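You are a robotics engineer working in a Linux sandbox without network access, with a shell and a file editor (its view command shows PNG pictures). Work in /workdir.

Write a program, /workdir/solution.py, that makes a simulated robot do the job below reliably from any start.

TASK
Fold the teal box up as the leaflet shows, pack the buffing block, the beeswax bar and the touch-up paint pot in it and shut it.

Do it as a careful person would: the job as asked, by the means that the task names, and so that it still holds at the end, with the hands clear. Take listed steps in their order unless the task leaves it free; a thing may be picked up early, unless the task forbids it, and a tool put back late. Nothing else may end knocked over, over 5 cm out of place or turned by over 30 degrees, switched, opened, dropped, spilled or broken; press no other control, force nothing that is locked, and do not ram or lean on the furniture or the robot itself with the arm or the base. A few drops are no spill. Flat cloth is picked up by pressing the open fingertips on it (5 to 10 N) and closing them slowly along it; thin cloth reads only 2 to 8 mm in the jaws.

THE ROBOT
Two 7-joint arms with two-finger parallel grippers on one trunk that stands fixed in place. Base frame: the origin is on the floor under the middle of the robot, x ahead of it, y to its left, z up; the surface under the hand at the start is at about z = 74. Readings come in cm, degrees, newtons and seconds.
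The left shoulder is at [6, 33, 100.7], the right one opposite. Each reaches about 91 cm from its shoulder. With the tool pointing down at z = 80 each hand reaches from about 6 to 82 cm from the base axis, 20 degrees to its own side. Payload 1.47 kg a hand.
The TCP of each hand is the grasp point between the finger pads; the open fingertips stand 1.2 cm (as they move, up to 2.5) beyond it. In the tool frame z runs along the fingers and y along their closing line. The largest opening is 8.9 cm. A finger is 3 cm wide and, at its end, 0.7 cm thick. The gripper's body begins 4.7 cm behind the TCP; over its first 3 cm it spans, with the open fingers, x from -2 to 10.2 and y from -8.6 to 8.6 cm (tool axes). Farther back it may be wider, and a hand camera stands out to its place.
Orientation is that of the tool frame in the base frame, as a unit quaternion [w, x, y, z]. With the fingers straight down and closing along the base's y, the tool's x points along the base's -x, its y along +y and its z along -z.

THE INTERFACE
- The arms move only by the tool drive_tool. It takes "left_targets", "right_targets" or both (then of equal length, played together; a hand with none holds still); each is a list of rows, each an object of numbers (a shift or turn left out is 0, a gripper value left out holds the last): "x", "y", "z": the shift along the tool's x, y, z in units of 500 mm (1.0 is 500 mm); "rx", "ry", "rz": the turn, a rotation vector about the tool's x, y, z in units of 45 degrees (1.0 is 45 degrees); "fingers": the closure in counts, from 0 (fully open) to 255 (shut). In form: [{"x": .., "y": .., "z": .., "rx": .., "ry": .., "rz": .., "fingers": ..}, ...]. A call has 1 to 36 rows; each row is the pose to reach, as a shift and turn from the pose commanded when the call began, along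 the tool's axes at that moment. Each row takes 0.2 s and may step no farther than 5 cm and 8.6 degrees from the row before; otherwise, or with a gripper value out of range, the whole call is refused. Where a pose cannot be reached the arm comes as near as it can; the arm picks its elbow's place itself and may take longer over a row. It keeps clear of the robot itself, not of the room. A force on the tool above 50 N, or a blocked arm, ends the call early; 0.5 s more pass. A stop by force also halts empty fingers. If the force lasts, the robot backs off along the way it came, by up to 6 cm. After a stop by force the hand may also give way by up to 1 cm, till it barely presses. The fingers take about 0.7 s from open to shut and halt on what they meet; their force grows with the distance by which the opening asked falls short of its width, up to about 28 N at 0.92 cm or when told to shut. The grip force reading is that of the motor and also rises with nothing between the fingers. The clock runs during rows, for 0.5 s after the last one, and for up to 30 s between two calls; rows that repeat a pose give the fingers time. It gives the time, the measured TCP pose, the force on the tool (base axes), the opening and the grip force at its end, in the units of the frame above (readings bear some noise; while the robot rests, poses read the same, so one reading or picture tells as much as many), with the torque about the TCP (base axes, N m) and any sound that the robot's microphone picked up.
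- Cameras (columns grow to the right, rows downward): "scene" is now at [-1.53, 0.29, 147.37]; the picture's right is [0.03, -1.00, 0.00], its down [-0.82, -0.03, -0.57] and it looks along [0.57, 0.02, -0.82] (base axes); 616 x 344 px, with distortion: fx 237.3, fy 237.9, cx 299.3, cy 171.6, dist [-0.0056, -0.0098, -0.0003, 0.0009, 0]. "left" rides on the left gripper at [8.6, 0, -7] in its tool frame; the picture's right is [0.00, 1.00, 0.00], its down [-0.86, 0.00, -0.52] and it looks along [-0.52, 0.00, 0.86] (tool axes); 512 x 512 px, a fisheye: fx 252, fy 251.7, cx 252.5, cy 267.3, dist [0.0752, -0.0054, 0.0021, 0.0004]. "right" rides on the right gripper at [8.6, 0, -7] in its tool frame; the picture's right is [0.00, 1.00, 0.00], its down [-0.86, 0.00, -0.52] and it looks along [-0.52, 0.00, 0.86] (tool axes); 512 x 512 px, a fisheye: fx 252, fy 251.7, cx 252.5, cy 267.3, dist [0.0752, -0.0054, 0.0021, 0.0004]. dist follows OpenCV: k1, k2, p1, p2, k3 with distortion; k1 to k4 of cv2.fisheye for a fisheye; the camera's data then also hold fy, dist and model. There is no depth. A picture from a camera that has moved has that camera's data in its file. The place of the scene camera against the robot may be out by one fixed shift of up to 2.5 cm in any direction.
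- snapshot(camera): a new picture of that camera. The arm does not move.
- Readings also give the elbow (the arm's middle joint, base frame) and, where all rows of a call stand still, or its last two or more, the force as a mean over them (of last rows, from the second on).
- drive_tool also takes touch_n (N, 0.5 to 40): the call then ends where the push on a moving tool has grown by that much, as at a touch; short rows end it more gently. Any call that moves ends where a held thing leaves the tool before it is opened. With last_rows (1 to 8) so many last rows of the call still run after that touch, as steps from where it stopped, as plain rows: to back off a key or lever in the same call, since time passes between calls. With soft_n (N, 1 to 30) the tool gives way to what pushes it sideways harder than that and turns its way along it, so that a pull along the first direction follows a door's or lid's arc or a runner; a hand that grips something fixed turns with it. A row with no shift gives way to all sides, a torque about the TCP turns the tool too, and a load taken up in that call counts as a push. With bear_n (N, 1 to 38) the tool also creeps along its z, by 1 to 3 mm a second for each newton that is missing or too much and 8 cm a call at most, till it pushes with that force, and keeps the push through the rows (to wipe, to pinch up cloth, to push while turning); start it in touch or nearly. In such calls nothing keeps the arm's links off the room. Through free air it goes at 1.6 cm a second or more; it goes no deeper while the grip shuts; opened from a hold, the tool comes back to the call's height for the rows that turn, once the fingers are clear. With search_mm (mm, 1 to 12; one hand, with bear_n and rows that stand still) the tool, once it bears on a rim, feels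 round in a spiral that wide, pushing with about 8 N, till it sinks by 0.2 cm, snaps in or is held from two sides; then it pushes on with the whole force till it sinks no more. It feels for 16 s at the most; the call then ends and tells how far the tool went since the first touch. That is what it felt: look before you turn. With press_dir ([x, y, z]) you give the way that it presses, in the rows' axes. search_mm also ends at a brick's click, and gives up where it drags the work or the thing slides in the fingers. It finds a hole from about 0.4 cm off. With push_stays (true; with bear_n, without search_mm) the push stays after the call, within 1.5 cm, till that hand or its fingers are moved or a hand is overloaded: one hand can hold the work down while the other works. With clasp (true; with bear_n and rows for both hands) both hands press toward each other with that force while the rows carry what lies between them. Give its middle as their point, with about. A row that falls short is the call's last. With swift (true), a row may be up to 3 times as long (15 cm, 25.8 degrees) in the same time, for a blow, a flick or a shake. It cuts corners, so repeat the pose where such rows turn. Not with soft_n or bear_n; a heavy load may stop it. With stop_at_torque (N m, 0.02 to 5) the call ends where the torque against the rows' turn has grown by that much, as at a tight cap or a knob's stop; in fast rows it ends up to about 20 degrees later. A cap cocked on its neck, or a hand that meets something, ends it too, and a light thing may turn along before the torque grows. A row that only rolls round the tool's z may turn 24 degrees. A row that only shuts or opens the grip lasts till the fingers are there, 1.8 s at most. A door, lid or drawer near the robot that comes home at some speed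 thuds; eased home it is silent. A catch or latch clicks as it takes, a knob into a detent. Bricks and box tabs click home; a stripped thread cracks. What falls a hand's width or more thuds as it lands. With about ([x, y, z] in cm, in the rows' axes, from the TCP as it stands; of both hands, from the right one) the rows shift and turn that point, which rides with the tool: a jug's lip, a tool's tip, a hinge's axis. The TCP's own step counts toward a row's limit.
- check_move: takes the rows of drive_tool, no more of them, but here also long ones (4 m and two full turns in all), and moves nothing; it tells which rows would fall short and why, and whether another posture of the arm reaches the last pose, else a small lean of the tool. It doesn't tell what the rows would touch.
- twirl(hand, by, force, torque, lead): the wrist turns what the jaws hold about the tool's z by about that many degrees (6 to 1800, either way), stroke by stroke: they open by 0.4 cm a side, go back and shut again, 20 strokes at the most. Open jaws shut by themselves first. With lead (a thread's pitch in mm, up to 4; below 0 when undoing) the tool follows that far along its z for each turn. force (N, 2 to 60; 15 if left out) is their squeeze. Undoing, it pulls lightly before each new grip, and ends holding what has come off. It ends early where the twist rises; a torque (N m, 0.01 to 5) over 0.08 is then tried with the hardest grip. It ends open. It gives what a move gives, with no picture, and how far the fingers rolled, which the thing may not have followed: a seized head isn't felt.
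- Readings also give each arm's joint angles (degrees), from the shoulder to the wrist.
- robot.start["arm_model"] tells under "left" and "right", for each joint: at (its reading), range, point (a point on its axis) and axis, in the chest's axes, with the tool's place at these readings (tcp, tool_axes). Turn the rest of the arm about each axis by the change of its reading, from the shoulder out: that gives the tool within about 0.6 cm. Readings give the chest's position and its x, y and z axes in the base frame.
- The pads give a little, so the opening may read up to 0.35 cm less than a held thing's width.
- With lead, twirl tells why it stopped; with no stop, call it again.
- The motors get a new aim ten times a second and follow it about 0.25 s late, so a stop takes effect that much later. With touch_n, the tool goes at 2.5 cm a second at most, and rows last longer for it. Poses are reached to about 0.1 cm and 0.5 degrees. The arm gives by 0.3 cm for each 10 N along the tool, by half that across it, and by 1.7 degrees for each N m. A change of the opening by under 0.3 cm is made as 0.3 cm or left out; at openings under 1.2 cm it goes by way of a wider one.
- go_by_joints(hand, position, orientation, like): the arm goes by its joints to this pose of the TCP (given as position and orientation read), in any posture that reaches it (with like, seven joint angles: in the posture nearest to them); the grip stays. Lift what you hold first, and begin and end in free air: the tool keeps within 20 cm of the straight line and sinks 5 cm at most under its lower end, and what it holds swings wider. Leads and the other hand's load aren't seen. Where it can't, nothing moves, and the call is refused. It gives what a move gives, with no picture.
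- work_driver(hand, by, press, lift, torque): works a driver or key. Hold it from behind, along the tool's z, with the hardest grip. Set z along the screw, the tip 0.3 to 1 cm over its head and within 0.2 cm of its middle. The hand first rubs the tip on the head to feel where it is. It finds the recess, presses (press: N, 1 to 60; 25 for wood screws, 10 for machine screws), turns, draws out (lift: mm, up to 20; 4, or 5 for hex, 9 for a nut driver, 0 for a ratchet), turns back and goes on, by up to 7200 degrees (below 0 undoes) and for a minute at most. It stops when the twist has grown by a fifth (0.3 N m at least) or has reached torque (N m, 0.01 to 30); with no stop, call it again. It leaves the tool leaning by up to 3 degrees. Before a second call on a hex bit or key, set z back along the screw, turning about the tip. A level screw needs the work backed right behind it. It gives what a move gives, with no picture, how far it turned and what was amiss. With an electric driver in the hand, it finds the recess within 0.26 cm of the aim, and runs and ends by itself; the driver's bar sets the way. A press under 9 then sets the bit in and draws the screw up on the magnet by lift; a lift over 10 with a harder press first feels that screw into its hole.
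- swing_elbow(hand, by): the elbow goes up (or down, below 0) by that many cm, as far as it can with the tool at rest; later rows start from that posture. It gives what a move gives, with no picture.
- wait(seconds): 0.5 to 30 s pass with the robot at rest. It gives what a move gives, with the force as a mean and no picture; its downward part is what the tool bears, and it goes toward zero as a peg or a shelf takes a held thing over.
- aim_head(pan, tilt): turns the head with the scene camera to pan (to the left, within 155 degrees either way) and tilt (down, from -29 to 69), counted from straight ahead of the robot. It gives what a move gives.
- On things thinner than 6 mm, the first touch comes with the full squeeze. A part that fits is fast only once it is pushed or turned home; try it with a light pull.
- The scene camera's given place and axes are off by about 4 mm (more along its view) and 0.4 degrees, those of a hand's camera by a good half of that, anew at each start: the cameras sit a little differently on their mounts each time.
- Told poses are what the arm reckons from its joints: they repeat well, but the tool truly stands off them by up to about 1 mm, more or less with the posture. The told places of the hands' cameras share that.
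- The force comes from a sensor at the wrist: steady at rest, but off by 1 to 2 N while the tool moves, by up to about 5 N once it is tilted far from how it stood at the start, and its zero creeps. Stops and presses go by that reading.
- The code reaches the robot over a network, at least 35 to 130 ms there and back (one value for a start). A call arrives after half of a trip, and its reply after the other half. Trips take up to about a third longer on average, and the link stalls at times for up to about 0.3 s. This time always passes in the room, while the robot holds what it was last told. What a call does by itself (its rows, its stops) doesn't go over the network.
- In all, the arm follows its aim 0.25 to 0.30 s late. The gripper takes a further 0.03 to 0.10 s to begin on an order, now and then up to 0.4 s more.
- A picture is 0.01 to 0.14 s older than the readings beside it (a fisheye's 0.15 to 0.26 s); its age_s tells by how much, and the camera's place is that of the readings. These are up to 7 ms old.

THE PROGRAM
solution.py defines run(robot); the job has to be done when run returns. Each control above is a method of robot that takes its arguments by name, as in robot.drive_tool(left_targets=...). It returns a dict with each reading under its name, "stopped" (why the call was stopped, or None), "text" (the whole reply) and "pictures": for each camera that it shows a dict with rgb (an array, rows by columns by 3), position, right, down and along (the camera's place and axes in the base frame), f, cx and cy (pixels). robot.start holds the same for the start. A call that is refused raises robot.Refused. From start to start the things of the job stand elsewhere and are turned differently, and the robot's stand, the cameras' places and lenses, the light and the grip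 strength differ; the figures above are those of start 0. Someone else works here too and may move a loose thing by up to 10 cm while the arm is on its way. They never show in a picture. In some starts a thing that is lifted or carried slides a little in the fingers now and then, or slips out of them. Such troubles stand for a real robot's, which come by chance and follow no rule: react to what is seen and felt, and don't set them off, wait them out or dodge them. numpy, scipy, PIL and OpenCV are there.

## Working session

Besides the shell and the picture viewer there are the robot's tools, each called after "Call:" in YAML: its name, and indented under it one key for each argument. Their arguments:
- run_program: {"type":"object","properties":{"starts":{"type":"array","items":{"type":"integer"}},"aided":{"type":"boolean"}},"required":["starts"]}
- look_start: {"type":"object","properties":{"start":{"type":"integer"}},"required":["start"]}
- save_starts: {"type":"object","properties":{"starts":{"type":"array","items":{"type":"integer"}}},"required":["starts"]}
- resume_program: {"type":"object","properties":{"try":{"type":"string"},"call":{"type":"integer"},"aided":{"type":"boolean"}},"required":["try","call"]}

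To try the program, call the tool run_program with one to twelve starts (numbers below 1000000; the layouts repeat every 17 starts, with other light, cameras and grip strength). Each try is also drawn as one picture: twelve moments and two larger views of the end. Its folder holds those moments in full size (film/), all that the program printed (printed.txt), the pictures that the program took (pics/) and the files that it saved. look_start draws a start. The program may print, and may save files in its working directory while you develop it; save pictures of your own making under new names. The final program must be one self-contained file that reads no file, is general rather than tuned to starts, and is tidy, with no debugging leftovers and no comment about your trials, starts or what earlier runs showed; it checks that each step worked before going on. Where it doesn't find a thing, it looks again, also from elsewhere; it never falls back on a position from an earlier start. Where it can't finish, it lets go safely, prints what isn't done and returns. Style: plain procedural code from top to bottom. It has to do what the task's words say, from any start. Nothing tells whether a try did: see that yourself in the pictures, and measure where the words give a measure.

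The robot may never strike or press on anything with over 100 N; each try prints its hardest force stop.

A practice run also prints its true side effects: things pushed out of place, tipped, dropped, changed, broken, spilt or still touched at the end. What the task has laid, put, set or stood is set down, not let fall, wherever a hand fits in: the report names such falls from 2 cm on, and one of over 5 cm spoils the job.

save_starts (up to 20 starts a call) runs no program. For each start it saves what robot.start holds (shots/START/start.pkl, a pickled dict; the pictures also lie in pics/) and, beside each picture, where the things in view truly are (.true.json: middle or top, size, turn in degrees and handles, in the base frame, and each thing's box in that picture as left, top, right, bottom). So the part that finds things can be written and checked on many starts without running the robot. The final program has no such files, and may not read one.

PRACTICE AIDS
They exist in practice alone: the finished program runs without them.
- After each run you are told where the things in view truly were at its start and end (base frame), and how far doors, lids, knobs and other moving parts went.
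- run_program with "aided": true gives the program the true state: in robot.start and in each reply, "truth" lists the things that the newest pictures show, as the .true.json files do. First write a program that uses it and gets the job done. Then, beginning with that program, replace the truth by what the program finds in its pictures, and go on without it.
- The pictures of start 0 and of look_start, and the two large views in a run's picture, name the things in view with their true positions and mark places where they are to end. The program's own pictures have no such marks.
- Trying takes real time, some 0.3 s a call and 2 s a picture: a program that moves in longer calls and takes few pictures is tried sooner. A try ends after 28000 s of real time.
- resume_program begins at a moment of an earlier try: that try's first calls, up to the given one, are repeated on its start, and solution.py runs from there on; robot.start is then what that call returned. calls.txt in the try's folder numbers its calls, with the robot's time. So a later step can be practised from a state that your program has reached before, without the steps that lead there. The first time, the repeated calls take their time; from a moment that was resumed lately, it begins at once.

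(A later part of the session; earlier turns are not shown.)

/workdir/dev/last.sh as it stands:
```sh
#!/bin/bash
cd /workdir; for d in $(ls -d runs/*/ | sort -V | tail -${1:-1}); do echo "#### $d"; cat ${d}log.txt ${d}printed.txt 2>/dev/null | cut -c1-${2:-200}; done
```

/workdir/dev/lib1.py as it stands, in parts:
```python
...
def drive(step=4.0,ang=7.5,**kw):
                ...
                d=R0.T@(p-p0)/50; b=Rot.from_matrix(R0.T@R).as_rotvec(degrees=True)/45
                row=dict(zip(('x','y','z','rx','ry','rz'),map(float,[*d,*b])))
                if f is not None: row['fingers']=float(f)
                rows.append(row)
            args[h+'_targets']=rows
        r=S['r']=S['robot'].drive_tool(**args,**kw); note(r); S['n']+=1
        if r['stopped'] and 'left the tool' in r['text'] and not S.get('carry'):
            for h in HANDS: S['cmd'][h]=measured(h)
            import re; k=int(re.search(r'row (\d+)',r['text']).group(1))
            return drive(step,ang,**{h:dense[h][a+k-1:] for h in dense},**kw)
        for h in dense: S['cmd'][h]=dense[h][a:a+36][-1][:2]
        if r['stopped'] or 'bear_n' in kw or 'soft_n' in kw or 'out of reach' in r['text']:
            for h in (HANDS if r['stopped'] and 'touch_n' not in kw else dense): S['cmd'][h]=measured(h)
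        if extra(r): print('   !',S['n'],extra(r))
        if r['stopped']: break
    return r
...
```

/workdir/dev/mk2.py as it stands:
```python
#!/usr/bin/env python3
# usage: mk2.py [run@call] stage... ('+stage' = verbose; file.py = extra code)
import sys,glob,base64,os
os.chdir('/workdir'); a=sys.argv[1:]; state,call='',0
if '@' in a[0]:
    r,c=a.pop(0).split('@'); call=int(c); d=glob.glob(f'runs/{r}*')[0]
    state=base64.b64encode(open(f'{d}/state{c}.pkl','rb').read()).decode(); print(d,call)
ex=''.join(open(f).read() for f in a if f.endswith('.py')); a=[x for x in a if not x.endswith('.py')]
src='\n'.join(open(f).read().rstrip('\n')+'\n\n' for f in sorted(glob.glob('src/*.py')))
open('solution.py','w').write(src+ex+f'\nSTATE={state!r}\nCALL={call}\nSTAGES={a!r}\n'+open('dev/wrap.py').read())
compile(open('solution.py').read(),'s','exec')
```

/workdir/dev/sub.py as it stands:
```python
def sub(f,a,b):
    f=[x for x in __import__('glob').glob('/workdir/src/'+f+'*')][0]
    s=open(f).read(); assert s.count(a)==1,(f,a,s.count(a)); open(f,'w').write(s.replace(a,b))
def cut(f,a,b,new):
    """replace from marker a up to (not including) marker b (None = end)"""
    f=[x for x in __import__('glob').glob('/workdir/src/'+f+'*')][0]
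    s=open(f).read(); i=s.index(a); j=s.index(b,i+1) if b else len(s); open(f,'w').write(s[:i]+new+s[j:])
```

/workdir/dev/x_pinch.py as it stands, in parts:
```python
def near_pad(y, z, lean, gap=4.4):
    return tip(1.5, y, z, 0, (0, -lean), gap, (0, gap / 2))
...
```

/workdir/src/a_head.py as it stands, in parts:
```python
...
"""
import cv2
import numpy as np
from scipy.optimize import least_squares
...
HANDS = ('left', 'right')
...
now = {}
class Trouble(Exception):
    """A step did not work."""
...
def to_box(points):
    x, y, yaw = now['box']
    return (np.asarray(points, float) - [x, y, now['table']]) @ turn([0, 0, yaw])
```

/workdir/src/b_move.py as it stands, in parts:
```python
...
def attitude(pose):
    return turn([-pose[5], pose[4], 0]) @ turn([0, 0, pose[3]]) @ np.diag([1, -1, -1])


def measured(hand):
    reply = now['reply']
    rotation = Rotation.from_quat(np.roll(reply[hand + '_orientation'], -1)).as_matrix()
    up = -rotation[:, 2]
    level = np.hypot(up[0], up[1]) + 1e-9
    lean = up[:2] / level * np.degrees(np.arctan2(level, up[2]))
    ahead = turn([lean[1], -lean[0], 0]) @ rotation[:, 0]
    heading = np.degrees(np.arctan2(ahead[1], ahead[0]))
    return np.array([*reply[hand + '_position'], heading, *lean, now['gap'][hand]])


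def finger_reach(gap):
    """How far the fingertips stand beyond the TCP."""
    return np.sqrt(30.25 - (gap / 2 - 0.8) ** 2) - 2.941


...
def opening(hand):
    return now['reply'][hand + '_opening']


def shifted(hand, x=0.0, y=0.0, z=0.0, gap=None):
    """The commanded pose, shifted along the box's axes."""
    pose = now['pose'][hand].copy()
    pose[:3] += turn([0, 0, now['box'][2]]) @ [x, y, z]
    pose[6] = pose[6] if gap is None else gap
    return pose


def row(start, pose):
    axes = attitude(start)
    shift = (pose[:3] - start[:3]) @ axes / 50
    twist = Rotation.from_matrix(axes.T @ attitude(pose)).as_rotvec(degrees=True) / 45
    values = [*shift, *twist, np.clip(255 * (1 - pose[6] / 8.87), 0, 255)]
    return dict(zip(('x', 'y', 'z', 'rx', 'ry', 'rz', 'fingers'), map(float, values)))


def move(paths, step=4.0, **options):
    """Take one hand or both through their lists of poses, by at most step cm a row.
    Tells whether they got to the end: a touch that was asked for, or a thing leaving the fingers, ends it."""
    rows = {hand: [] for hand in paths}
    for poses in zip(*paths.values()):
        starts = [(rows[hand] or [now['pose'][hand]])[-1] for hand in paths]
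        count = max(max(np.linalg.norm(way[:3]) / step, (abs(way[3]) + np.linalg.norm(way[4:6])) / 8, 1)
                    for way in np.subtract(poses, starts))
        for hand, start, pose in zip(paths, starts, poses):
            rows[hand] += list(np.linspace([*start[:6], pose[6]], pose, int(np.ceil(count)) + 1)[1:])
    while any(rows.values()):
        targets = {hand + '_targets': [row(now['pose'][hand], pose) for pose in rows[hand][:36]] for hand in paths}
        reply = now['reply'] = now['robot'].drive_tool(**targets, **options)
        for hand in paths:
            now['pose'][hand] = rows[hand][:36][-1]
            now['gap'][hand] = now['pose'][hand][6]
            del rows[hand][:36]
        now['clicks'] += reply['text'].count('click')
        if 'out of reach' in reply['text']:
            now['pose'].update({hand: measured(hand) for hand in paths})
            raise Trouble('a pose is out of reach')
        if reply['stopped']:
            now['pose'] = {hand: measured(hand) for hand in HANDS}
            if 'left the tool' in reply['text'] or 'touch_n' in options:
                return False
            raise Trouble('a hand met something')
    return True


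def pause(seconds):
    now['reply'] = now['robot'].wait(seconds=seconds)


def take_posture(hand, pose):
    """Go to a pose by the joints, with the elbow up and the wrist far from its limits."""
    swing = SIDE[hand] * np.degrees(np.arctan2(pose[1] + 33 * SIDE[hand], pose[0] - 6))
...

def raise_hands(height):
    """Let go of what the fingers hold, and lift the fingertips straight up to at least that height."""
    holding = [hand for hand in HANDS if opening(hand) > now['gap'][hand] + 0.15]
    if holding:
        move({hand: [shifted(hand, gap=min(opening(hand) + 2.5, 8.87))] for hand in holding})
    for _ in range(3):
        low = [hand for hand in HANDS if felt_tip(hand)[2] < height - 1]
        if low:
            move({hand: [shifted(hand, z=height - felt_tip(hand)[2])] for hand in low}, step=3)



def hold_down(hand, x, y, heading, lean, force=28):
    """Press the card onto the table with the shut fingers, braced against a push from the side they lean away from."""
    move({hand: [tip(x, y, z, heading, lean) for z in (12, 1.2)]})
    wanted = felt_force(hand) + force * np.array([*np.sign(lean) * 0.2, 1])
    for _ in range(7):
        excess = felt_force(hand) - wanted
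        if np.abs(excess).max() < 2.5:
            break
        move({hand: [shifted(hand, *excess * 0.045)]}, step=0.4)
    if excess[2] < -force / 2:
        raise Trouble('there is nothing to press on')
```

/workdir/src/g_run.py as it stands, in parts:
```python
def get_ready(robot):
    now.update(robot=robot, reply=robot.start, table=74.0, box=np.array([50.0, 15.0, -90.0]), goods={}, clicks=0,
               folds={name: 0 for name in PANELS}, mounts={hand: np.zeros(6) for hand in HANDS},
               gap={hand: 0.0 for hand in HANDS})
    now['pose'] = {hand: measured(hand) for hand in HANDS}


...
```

Call:
resume_program:
  try: "runs/057_start0"
  call: 151
  aided: true

```text
start 0: the program ran to its end; ended at 400 s after 26 calls; force stops 0; side effects: care box is still touched; picture: runs/061_start0/film.png
truly, at the start (base frame, cm): teal box middle [48.9, 15.1, 74.1], turned -60.0 degrees; buffing block middle [52.1, -26.0, 75.9], turned 29.0 degrees; teal box inside top [49.1, 15.2, 74.3], turned -60.0 degrees; beeswax bar middle [47.6, -19.4, 75.9], turned 40.0 degrees; touch-up paint pot middle [43.1, -12.8, 76.1], turned 34.0 degrees; teal box left side middle [43.3, 24.6, 74.1], turned to 0.0 degrees (shut 90.0, open 0.0); teal box left front ear middle [34.7, 19.6, 74.1], turned to -0.0 degrees (shut 90.0, open 0.0); teal box front wall middle [40.4, 10.1, 74.1], turned to -0.0 degrees (shut 90.0, open 0.0); teal box wall top middle [38.1, 8.7, 74.1], turned to -0.0 degrees (shut 90.0, open 0.0); teal box inner wall middle [35.7, 7.4, 74.1], turned to 0.0 degrees (shut 90.0, open 0.0); small goods board middle [47.6, -19.4, 74.4], turned 34.0 degrees; teal box left back ear middle [51.8, 29.5, 74.1], turned to 0.0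 degrees (shut 90.0, open 0.0); teal box back wall middle [57.4, 20.0, 74.1], turned to -0.0 degrees (shut 90.0, open 0.0); teal box right side middle [54.5, 5.5, 74.1], turned to 0.0 degrees (shut 90.0, open 0.0); teal box right front ear middle [45.9, 0.5, 74.1], turned to -0.0 degrees (shut 90.0, open 0.0); teal box right back ear middle [62.9, 10.5, 74.1], turned to 0.0 degrees (shut 90.0, open 0.0)
truly, at the end (base frame, cm): teal box middle [40.5, 15.9, 74.1], turned -82.0 degrees; buffing block middle [52.1, -26.0, 75.9], turned 29.0 degrees; teal box inside top [40.7, 15.9, 74.3], turned -82.0 degrees; touch-up paint pot middle [43.1, -12.8, 76.1], turned 34.0 degrees; teal box back wall middle [50.2, 17.3, 74.1], turned to 0.0 degrees (shut 90.0, open 0.0); teal box left back ear middle [46.6, 22.8, 76.6], turned to 90.7 degrees (shut 90.0, open 0.0); teal box right back ear middle [48.3, 11.0, 76.5], turned to 90.8 degrees (shut 90.0, open 0.0); teal box inner wall middle [32.4, 14.8, 79.9], turned to 35.4 degrees (shut 90.0, open 0.0); teal box wall top middle [30.4, 14.5, 78.3], turned to 57.2 degrees (shut 90.0, open 0.0); teal box left side middle [39.3, 24.5, 76.6], turned to 89.7 degrees (shut 90.0, open 0.0); teal box right side middle [41.7, 7.4, 76.6], turned to 90.5 degrees (shut 90.0, open 0.0); teal box front wall middle [31.7, 14.7, 76.1], turned to 52.2 degrees (shut 90.0, open 0.0); teal box right front ear middle [34.2, 9.3, 76.5], turned to 88.9 degrees (shut 90.0, open 0.0); teal box left front ear middle [32.6, 20.6, 76.6], turned to 88.8 degrees (shut 90.0, open 0.0); teal box lid middle [59.4, 18.6, 74.2], turned to 0.0 degrees (shut 90.0, open 0.0); teal box left lid wing middle [58.3, 28.6, 74.2], turned to 0.0 degrees (shut 90.0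, open 0.0)
truly, parts that move: teal box left side turns from 90 (shut) to 0 (open) degrees: 0 at the start, 0 to 90.1 on the way, 89.7 at the end; teal box left front ear turns from 90 (shut) to 0 (open) degrees: -0 at the start, -0 to 90.1 on the way, 88.8 at the end; teal box front wall turns from 90 (shut) to 0 (open) degrees: -0 at the start, -0 to 90.5 on the way, 52.2 at the end; teal box wall top turns from 90 (shut) to 0 (open) degrees: -0 at the start, -0 to 98.4 on the way, 57.2 at the end; teal box inner wall turns from 90 (shut) to 0 (open) degrees: 0 at the start, 0 to 64.3 on the way, 35.4 at the end; teal box left back ear turns from 90 (shut) to 0 (open) degrees: 0 at the start, 0 to 91 on the way, 90.7 at the end; teal box back wall turns from 90 (shut) to 0 (open) degrees: -0 at the start, -0 to 0.6 on the way, 0 at the end; teal box right side turns from 90 (shut) to 0 (open) degrees: 0 at the start, 0 to 90.7 on the way, 90.5 at the end
```

```bash
cd /workdir && dev/last.sh 1 | head -60
```

```text
#### runs/061_start0/
157 hold       LS=90 RS=91 LF=88 RF=88 LB=91 RB=91 FW=23 WT=7 l:(-0.0,3.5,0.4)F(0,5,27)
158 roll2      r:(1.5,-19.6,2.1)F(0,-0,-0)
159 roll2      FW=90 WT=73 IW=11 r:(1.5,-3.9,5.5)F(1,-3,4)
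160 roll2      FW=47 WT=34 IW=1 r:(1.5,-9.0,11.1)F(0,0,-0)
161 pinch2     FW=58 WT=37 r:(1.6,-13.0,6.9)F(0,-1,-0)o=5.3
162 pinch2     FW=90 WT=64 IW=7 r:(1.5,-5.3,5.4)F(-0,-2,1)o=5.37
163 pinch2     WT=76 IW=9 r:(1.5,-5.1,4.6)F(1,-2,2)o=5.37
164 pinch2     WT=90 r:(1.5,-5.2,3.7)F(0,-1,2)o=5.07
   ! 165 stopped in row 4 (right hand): the held thing left the tool;  (-1,1,3) (-0,-0,2)
165 pinch2     WT=97 IW=12 r:(1.4,-5.3,3.2)F(0,-0,2)o=4.49
   ! 166 stopped in row 4 (right hand): the held thing left the tool;  (0,0,1) (-0,-0,2)
166 pinch2     IW=21 r:(1.4,-5.5,2.7)F(0,-0,2)o=4.08
   ! 167 stopped in row 4 (right hand): the held thing left the tool;  (0,0,0) (1,0,2)
167 pinch2     IW=31 r:(1.3,-5.7,2.5)F(-0,1,2)o=3.47
   ! 168 stopped in row 4 (right hand): the held thing left the tool;  (0,0,0) (1,0,2)
168 pinch2     IW=41 r:(1.4,-5.9,2.2)F(-0,1,2)o=3.03
169 pinch2     IW=51 r:(1.4,-6.2,2.0)F(-0,1,5)o=2.48
170 pinch2     IW=58 r:(1.4,-6.4,1.9)F(0,2,5)o=2.18
171 pinch2     off=(0.1,-0.3,0.1),-0.4,t0 r:(1.4,-6.8,1.9)F(0,1,6)o=2.11
172 closing    IW=61 off=(0.1,-0.4,0.1),0.6,t0 r:(1.4,-7.0,1.9)F(0,0,4)o=2.04
173 closing    off=(0.2,-0.5,0.2),0.6,t1 r:(1.4,-7.0,2.1)F(-1,1,1)o=2.04
174 closing    IW=63 off=(0.1,-0.4,0.1),-0.4,t0 r:(1.3,-7.0,1.9)F(4,-5,15)o=2.01
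175 closing    WT=95 off=(0.1,-0.4,0.1),-0.4,t0 r:(1.4,-7.0,1.9)F(1,-0,5)o=2.01
176 closing    FW=88 WT=91 IW=51 off=(0.2,-0.7,0.1),-0.4,t0 r:(1.5,-7.1,2.0)F(0,0,1)o=4.05
177 closing    FW=52 WT=57 IW=35 off=(0.1,-1.2,0.1),-0.4,t0 r:(1.5,-9.1,10.2)F(-0,-0,-0)o=4.01
== 177 hold_beside('front wall'); roll2(); pinc t=400 cpu=0 elbow=-25
```

```bash
cd /workdir && python3 - <<'E'
exec(open('dev/sub.py').read())
sub('a_',"import cv2\n","import re\n\nimport cv2\n")
cut('b_',"def move(","def pause(",'''def move(paths, step=4.0, **options):
    """Take one hand or both through their lists of poses, by at most step cm a row.
    Tells whether they got to the end, which they do not if a touch was asked for and felt."""
    rows = {hand: [] for hand in paths}
    for poses in zip(*paths.values()):
        starts = [(rows[hand] or [now['pose'][hand]])[-1] for hand in paths]
        count = max(max(np.linalg.norm(way[:3]) / step, (abs(way[3]) + np.linalg.norm(way[4:6])) / 8, 1)
                    for way in np.subtract(poses, starts))
        for hand, start, pose in zip(paths, starts, poses):
            rows[hand] += list(np.linspace([*start[:6], pose[6]], pose, int(np.ceil(count)) + 1)[1:])
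    while any(rows.values()):
        targets = {hand + '_targets': [row(now['pose'][hand], pose) for pose in rows[hand][:36]] for hand in paths}
        reply = now['reply'] = now['robot'].drive_tool(**targets, **options)
        now['clicks'] += reply['text'].count('click')
        for hand in paths:
            now['pose'][hand] = rows[hand][:36][-1]
        if 'out of reach' in reply['text']:
            now['pose'].update({hand: measured(hand) for hand in paths})
            raise Trouble('a pose is out of reach')
        if reply['stopped']:
            intended, now['pose'] = now['pose'], {hand: measured(hand) for hand in HANDS}
            let_go = re.search(r'row (\\d+).*left the tool', reply['text'])
            if let_go:
                # Card slipping off the fingers stops the call and relaxes both arms, so both take up their poses again.
                rest = {hand: rows[hand][int(let_go[1]) - 1:] for hand in paths}
                count = max(map(len, rest.values()))
                return move({hand: rest.get(hand, [intended[hand]] * count) for hand in HANDS}, step, **options)
            if 'touch_n' in options:
                return False
            raise Trouble('a hand met something')
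        rows = {hand: rows[hand][36:] for hand in paths}
    return True


''')
sub('b_',"now['gap'][hand]])","now['pose'][hand][6]])")
cut('b_',"def raise_hands","def hold_down",'''def raise_hands(height):
    """Let go of what the fingers hold, and lift the fingertips straight up to at least that height."""
    holding = [hand for hand in HANDS if opening(hand) > now['pose'][hand][6] + 0.15]
    if holding:
        move({hand: [shifted(hand, gap=min(opening(hand) + 2.5, 8.87))] * 3 for hand in holding})
    tips = {hand: to_box(pose[:3] + attitude(pose)[:, 2] * finger_reach(pose[6])) for hand, pose in now['pose'].items()}
    move({hand: [shifted(hand, z=height - tips[hand][2])] for hand in HANDS if tips[hand][2] < height - 1}, step=3)


''')
sub('g_',"gap={hand: 0.0 for hand in HANDS})","pose={hand: np.zeros(7) for hand in HANDS})")
E
cat >> dev/x_pinch.py <<'E'
def pinch3():
    move({'right': [near_pad(-18, 11, 10), near_pad(-18, 6.5, 10), near_pad(-15, 6.5, 20)]})
    move({'right': [near_pad(*point) for point in ((-13, 6, 25), (-11, 4.4, 31), (-9, 4.2, 31), (-7.6, 4.1, 30),
                                                  (-7.55, 3.5, 20), (-7.55, 2.5, 12), (-7.55, 1.6, 8))]}, step=0.5)
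E
dev/mk2.py 058@162 dev/x_pinch.py "now['pose']['left']=measured('left'); move({'left':[shifted('left',z=-0.01)]}); now['pose']['left'][2]-=1.3" "+closing([(1,4,3.7),(.6,2,3.1),(.15,0,3.1),(.2,0,2.7),(.25,0,2.3),(.3,0,1.9),(.35,0,1.5),(.4,0,1.1)],[(.5,0),(1,0),(1.5,0),(.8,0)])"
```

```text
runs/058_start0 162
```

Call:
resume_program:
  try: "runs/058_start0"
  call: 162
  aided: true

```text
start 0: the program ran to its end; ended at 400 s after 15 calls; force stops 0; side effects: care box is still touched; picture: runs/062_start0/film.png
truly, at the start (base frame, cm): teal box middle [48.9, 15.1, 74.1], turned -60.0 degrees; buffing block middle [52.1, -26.0, 75.9], turned 29.0 degrees; teal box inside top [49.1, 15.2, 74.3], turned -60.0 degrees; beeswax bar middle [47.6, -19.4, 75.9], turned 40.0 degrees; touch-up paint pot middle [43.1, -12.8, 76.1], turned 34.0 degrees; teal box left side middle [43.3, 24.6, 74.1], turned to 0.0 degrees (shut 90.0, open 0.0); teal box left front ear middle [34.7, 19.6, 74.1], turned to -0.0 degrees (shut 90.0, open 0.0); teal box front wall middle [40.4, 10.1, 74.1], turned to -0.0 degrees (shut 90.0, open 0.0); teal box wall top middle [38.1, 8.7, 74.1], turned to -0.0 degrees (shut 90.0, open 0.0); teal box inner wall middle [35.7, 7.4, 74.1], turned to 0.0 degrees (shut 90.0, open 0.0); small goods board middle [47.6, -19.4, 74.4], turned 34.0 degrees; teal box left back ear middle [51.8, 29.5, 74.1], turned to 0.0 degrees (shut 90.0, open 0.0); teal box back wall middle [57.4, 20.0, 74.1], turned to -0.0 degrees (shut 90.0, open 0.0); teal box right side middle [54.5, 5.5, 74.1], turned to 0.0 degrees (shut 90.0, open 0.0); teal box right front ear middle [45.9, 0.5, 74.1], turned to -0.0 degrees (shut 90.0,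 open 0.0); teal box right back ear middle [62.9, 10.5, 74.1], turned to 0.0 degrees (shut 90.0, open 0.0)
truly, at the end (base frame, cm): teal box middle [41.5, 16.0, 74.1], turned -81.0 degrees; teal box inside top [41.7, 16.0, 74.3], turned -81.0 degrees; touch-up paint pot middle [43.1, -12.8, 76.1], turned 34.0 degrees; teal box back wall middle [51.2, 17.5, 74.2], turned to 0.4 degrees (shut 90.0, open 0.0); teal box left back ear middle [47.6, 23.0, 76.5], turned to 90.9 degrees (shut 90.0, open 0.0); teal box right back ear middle [49.4, 11.2, 76.5], turned to 91.0 degrees (shut 90.0, open 0.0); teal box wall top middle [34.5, 14.9, 79.0], turned to 76.2 degrees (shut 90.0, open 0.0); teal box left side middle [40.2, 24.5, 76.6], turned to 90.0 degrees (shut 90.0, open 0.0); teal box right side middle [42.9, 7.5, 76.6], turned to 90.6 degrees (shut 90.0, open 0.0); teal box inner wall middle [34.9, 14.9, 76.7], turned to 102.7 degrees (shut 90.0, open 0.0); teal box front wall middle [34.2, 14.8, 76.6], turned to 89.6 degrees (shut 90.0, open 0.0); teal box right front ear middle [35.4, 9.2, 76.5], turned to 89.6 degrees (shut 90.0, open 0.0); teal box left front ear middle [33.6, 20.5, 76.6], turned to 89.6 degrees (shut 90.0, open 0.0); teal box lid middle [60.4, 19.0, 74.2], turned to -0.4 degrees (shut 90.0, open 0.0); teal box left lid wing middle [59.2, 28.9, 74.2], turned to 0.0 degrees (shut 90.0, open 0.0); teal box right lid wing middle [62.3, 9.1, 74.2], turned to 0.0 degrees (shut 90.0, open 0.0)
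truly, parts that move: teal box left side turns from 90 (shut) to 0 (open) degrees: 0 at the start, 0 to 90 on the way, 90 at the end; teal box left front ear turns from 90 (shut) to 0 (open) degrees: -0 at the start, -0 to 90 on the way, 89.6 at the end; teal box front wall turns from 90 (shut) to 0 (open) degrees: -0 at the start, -0 to 90.5 on the way, 89.6 at the end; teal box wall top turns from 90 (shut) to 0 (open) degrees: -0 at the start, -0 to 98.5 on the way, 76.2 at the end; teal box inner wall turns from 90 (shut) to 0 (open) degrees: 0 at the start, 0 to 110.7 on the way, 102.7 at the end; teal box left back ear turns from 90 (shut) to 0 (open) degrees: 0 at the start, 0 to 90.9 on the way, 90.9 at the end; teal box back wall turns from 90 (shut) to 0 (open) degrees: -0 at the start, -0 to 3 on the way, 0.4 at the end; teal box right side turns from 90 (shut) to 0 (open) degrees: 0 at the start, 0 to 90.7 on the way, 90.6 at the end
```

```bash
cd /workdir && dev/last.sh 1 | head -60
```

```text
#### runs/062_start0/
== 163 now['pose']['left']=measured('left'); mo t=380 cpu=0 elbow=-14
164 closing    LS=90 RS=91 LF=90 RF=90 LB=91 RB=91 FW=90 WT=98 IW=41 r:(1.3,-5.7,1.5)F(-1,-2,4)o=3.71
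165 closing    IW=49 r:(1.3,-5.9,1.1)F(-0,-2,6)o=3.23
166 closing    IW=52 r:(1.3,-5.9,0.4)F(-1,-1,4)o=3.23
167 closing    IW=58 r:(1.4,-6.2,0.3)F(-2,0,1)o=2.89
168 closing    IW=62 off=(0.2,0.0,0.1),0.6,t0 r:(1.4,-6.3,0.3)F(-3,2,-0)o=2.58
169 closing    WT=92 IW=69 off=(0.2,-0.1,0.1),0.6,t0 r:(1.4,-6.4,0.3)F(-4,3,-2)o=2.48
170 closing    WT=77 IW=92 off=(0.2,-0.1,0.1),0.6,t0 r:(1.5,-6.7,0.3)F(-2,3,-3)o=1.84
171 closing    WT=71 IW=103 off=(0.2,-0.1,0.1),0.6,t0 r:(1.5,-7.0,0.4)F(-2,3,-2)o=1.43
172 closing    IW=110 off=(0.2,-0.1,0.1),0.6,t0 r:(1.5,-7.2,0.4)F(1,-3,-5)o=0.92
173 closing    off=(0.2,-0.1,0.3),0.6,t1 r:(1.5,-7.2,0.7)F(1,-3,-7)o=0.92
174 closing    BW=3 off=(0.2,-0.1,0.5),0.6,t3 r:(1.5,-7.2,1.1)F(-3,1,-12)o=0.99
175 closing    off=(0.2,-0.1,0.3),0.6,t1 r:(1.5,-7.2,0.6)F(2,-4,-6)o=0.92
176 closing    WT=76 IW=103 BW=0 off=(0.2,-0.2,0.1),0.6,t0 r:(1.5,-7.1,2.1)F(0,0,-0)o=4.05
177 closing    off=(0.2,-0.2,0.1),0.6,t0 r:(1.5,-9.0,10.4)F(-0,-0,-0)o=4.05
== 177 closing([(1,4,3.7),(.6,2,3.1),(.15,0,3.1 t=400 cpu=0 elbow=-20
```

```bash
cd /workdir; ls; ls src dev; wc -l src/*
```

```text
dev
pics
runs
shots
solution.py
src
start0
dev:
cam.py
e.py
e_pinch.py
e_shut.py
kin.py
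last.sh
lib0.py
lib1.py
mk.sh
mk2.py
mont.py
ov.py
st.py
st2.py
st3.py
sub.py
t_box.py
t_goods.py
t_look.py
top.py
wrap.py
x_pinch.py

src:
a_head.py
b_move.py
c_goods.py
c_look.py
c_see.py
d_place.py
e_fold.py
g_run.py
   77 src/a_head.py
  131 src/b_move.py
   34 src/c_goods.py
   82 src/c_look.py
  185 src/c_see.py
   89 src/d_place.py
  256 src/e_fold.py
   18 src/g_run.py
  872 total
```

```bash
cd /workdir; cat src/a_head.py src/b_move.py
```

```text
"""Fold the teal mailer box, pack the three goods in it and shut it.

Lengths are in cm and angles in degrees. The box frame has its origin on the table
under the middle of the box's base, x along the front wall to the right and y toward the lid.
"""
import re

import cv2
import numpy as np
from scipy.optimize import least_squares
from scipy.spatial.transform import Rotation

HANDS = ('left', 'right')
SIDE = {'left': -1, 'right': 1}
OTHER = {'left': 'right', 'right': 'left'}
CARD = 0.3

# The right half of the flat blank: parent panel, a point of the crease, the way outward, outline.
HALF_BLANK = {
    'base': (None, (0, 0), (0, 1), [(8.65, -7.4), (8.65, 7.4)]),
    'front wall': ('base', (0, -7.4), (0, -1), [(8.65, -12.2), (8.65, -7.4)]),
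    'wall top': ('front wall', (0, -12.2), (0, -1), [(8.2, -12.87), (8.2, -12.2)]),
    'inner wall': ('wall top', (0, -12.87), (0, -1), [(8.2, -17.5), (8.2, -12.87)]),
    'back wall': ('base', (0, 7.4), (0, 1), [(8.65, 7.4), (8.65, 12.2)]),
    'lid': ('back wall', (0, 12.2), (0, 1), [(8.2, 12.2), (8.2, 26.05)]),
    'flap': ('lid', (0, 26.05), (0, 1), [(7.7, 26.05), (6.6, 30)]),
    '* side': ('base', (8.65, 0), (1, 0), [(8.65, -7.07), (13.45, -7.07), (13.45, 7.07), (8.65, 7.07)]),
    '* front ear': ('* side', (0, -7.07), (0, -1),
                    [(8.9, -12.95), (12.4, -12.95), (13.3, -11.5), (13.3, -7.07), (8.9, -7.07)]),
    '* back ear': ('* side', (0, 7.07), (0, 1), [(8.9, 7.07), (13.3, 7.07), (13.3, 11), (12.4, 12.5), (8.9, 12.5)]),
    '* wing': ('lid', (8.2, 0), (1, 0),
               [(8.2, 12.45), (9, 12.8), (10.3, 13.9), (11.4, 15.3), (12.2, 16.9), (12.2, 23.7), (8.2, 25.3)]),
}

# Length, width and height of each good, and its place in the box.
GOODS = {
    'buffing block': (6.8, 4.2, 2.0, (-3.2, 2.4)),
    'touch-up paint pot': (4.2, 4.2, 2.5, (4.0, 2.4)),
    'beeswax bar': (7.0, 3.2, 2.0, (1.2, -2.7)),
}

# What the program knows: the robot's last reply, the poses commanded, the box and its creases.
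now = {}


class Trouble(Exception):
    """A step did not work."""


def cos(degrees):
    return np.cos(np.radians(degrees))


def sin(degrees):
    return np.sin(np.radians(degrees))


def wrap(degrees, period=360):
    return (degrees + period / 2) % period - period / 2


def turn(vector):
    """Rotation matrix of a rotation vector in degrees."""
    return Rotation.from_rotvec(vector, degrees=True).as_matrix()


def to_base(points, place=None):
    """Points of the box frame in the base frame; place is the box's x, y and yaw."""
    x, y, yaw = now['box'] if place is None else place
    return np.asarray(points, float) @ turn([0, 0, yaw]).T + [x, y, now['table']]


def to_box(points):
    x, y, yaw = now['box']
    return (np.asarray(points, float) - [x, y, now['table']]) @ turn([0, 0, yaw])


# ---------------------------------------------------------------- moving
# A pose is [x, y, z, heading, lean x, lean y, gap] in the base frame: the place of the TCP, the way the
# camera sticks out, how far the hand leans over from upright, and the opening of the fingers.

def attitude(pose):
    return turn([-pose[5], pose[4], 0]) @ turn([0, 0, pose[3]]) @ np.diag([1, -1, -1])


def measured(hand):
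    reply = now['reply']
    rotation = Rotation.from_quat(np.roll(reply[hand + '_orientation'], -1)).as_matrix()
    up = -rotation[:, 2]
    level = np.hypot(up[0], up[1]) + 1e-9
    lean = up[:2] / level * np.degrees(np.arctan2(level, up[2]))
    ahead = turn([lean[1], -lean[0], 0]) @ rotation[:, 0]
    heading = np.degrees(np.arctan2(ahead[1], ahead[0]))
    return np.array([*reply[hand + '_position'], heading, *lean, now['pose'][hand][6]])


def finger_reach(gap):
    """How far the fingertips stand beyond the TCP."""
    return np.sqrt(30.25 - (gap / 2 - 0.8) ** 2) - 2.941


def tip(x, y, z, heading, lean=(0, 0), gap=0.0, spot=(0, 0), place=None):
    """The pose that puts the fingertips, or a spot beside their middle, on a point of the box frame."""
    yaw = (now['box'] if place is None else place)[2]
    pose = np.array([0, 0, 0, wrap(heading + yaw), *(turn([0, 0, yaw])[:2, :2] @ lean), gap])
    pose[:3] = to_base([x, y, z], place) - attitude(pose) @ [*spot, finger_reach(gap)]
    return pose


def felt_tip(hand):
    """Where the fingertips are, in the box frame."""
    pose = measured(hand)
    return to_box(pose[:3] + attitude(pose)[:, 2] * finger_reach(opening(hand)))


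def felt_force(hand):
    return np.array(now['reply'][hand + '_wrist_force']) @ turn([0, 0, now['box'][2]])


def opening(hand):
    return now['reply'][hand + '_opening']


def shifted(hand, x=0.0, y=0.0, z=0.0, gap=None):
    """The commanded pose, shifted along the box's axes."""
    pose = now['pose'][hand].copy()
    pose[:3] += turn([0, 0, now['box'][2]]) @ [x, y, z]
    pose[6] = pose[6] if gap is None else gap
    return pose


def row(start, pose):
    axes = attitude(start)
    shift = (pose[:3] - start[:3]) @ axes / 50
    twist = Rotation.from_matrix(axes.T @ attitude(pose)).as_rotvec(degrees=True) / 45
    values = [*shift, *twist, np.clip(255 * (1 - pose[6] / 8.87), 0, 255)]
    return dict(zip(('x', 'y', 'z', 'rx', 'ry', 'rz', 'fingers'), map(float, values)))


def move(paths, step=4.0, **options):
    """Take one hand or both through their lists of poses, by at most step cm a row.
    Tells whether they got to the end, which they do not if a touch was asked for and felt."""
    rows = {hand: [] for hand in paths}
    for poses in zip(*paths.values()):
        starts = [(rows[hand] or [now['pose'][hand]])[-1] for hand in paths]
        count = max(max(np.linalg.norm(way[:3]) / step, (abs(way[3]) + np.linalg.norm(way[4:6])) / 8, 1)
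                    for way in np.subtract(poses, starts))
        for hand, start, pose in zip(paths, starts, poses):
            rows[hand] += list(np.linspace([*start[:6], pose[6]], pose, int(np.ceil(count)) + 1)[1:])
    while any(rows.values()):
        targets = {hand + '_targets': [row(now['pose'][hand], pose) for pose in rows[hand][:36]] for hand in paths}
        reply = now['reply'] = now['robot'].drive_tool(**targets, **options)
        now['clicks'] += reply['text'].count('click')
        for hand in paths:
            now['pose'][hand] = rows[hand][:36][-1]
        if 'out of reach' in reply['text']:
            now['pose'].update({hand: measured(hand) for hand in paths})
            raise Trouble('a pose is out of reach')
        if reply['stopped']:
            intended, now['pose'] = now['pose'], {hand: measured(hand) for hand in HANDS}
            let_go = re.search(r'row (\d+).*left the tool', reply['text'])
            if let_go:
                # Card slipping off the fingers stops the call and relaxes both arms, so both take up their poses again.
                rest = {hand: rows[hand][int(let_go[1]) - 1:] for hand in paths}
                count = max(map(len, rest.values()))
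                return move({hand: rest.get(hand, [intended[hand]] * count) for hand in HANDS}, step, **options)
            if 'touch_n' in options:
                return False
            raise Trouble('a hand met something')
        rows = {hand: rows[hand][36:] for hand in paths}
    return True


def pause(seconds):
    now['reply'] = now['robot'].wait(seconds=seconds)


def take_posture(hand, pose):
    """Go to a pose by the joints, with the elbow up and the wrist far from its limits."""
    swing = SIDE[hand] * np.degrees(np.arctan2(pose[1] + 33 * SIDE[hand], pose[0] - 6))
    now['reply'] = now['robot'].go_by_joints(
        hand=hand, position=pose[:3].tolist(),
        orientation=np.roll(Rotation.from_matrix(attitude(pose)).as_quat(), 1).tolist(),
        like=[float(swing), 5, 0, 110, 0, 65, float(swing - SIDE[hand] * pose[3])])
    now['pose'][hand] = measured(hand)


def raise_hands(height):
    """Let go of what the fingers hold, and lift the fingertips straight up to at least that height."""
    holding = [hand for hand in HANDS if opening(hand) > now['pose'][hand][6] + 0.15]
    if holding:
        move({hand: [shifted(hand, gap=min(opening(hand) + 2.5, 8.87))] * 3 for hand in holding})
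    tips = {hand: to_box(pose[:3] + attitude(pose)[:, 2] * finger_reach(pose[6])) for hand, pose in now['pose'].items()}
    move({hand: [shifted(hand, z=height - tips[hand][2])] for hand in HANDS if tips[hand][2] < height - 1}, step=3)


def hold_down(hand, x, y, heading, lean, force=28):
    """Press the card onto the table with the shut fingers, braced against a push from the side they lean away from."""
    move({hand: [tip(x, y, z, heading, lean) for z in (12, 1.2)]})
    wanted = felt_force(hand) + force * np.array([*np.sign(lean) * 0.2, 1])
    for _ in range(7):
        excess = felt_force(hand) - wanted
        if np.abs(excess).max() < 2.5:
            break
        move({hand: [shifted(hand, *excess * 0.045)]}, step=0.4)
    if excess[2] < -force / 2:
        raise Trouble('there is nothing to press on')
```

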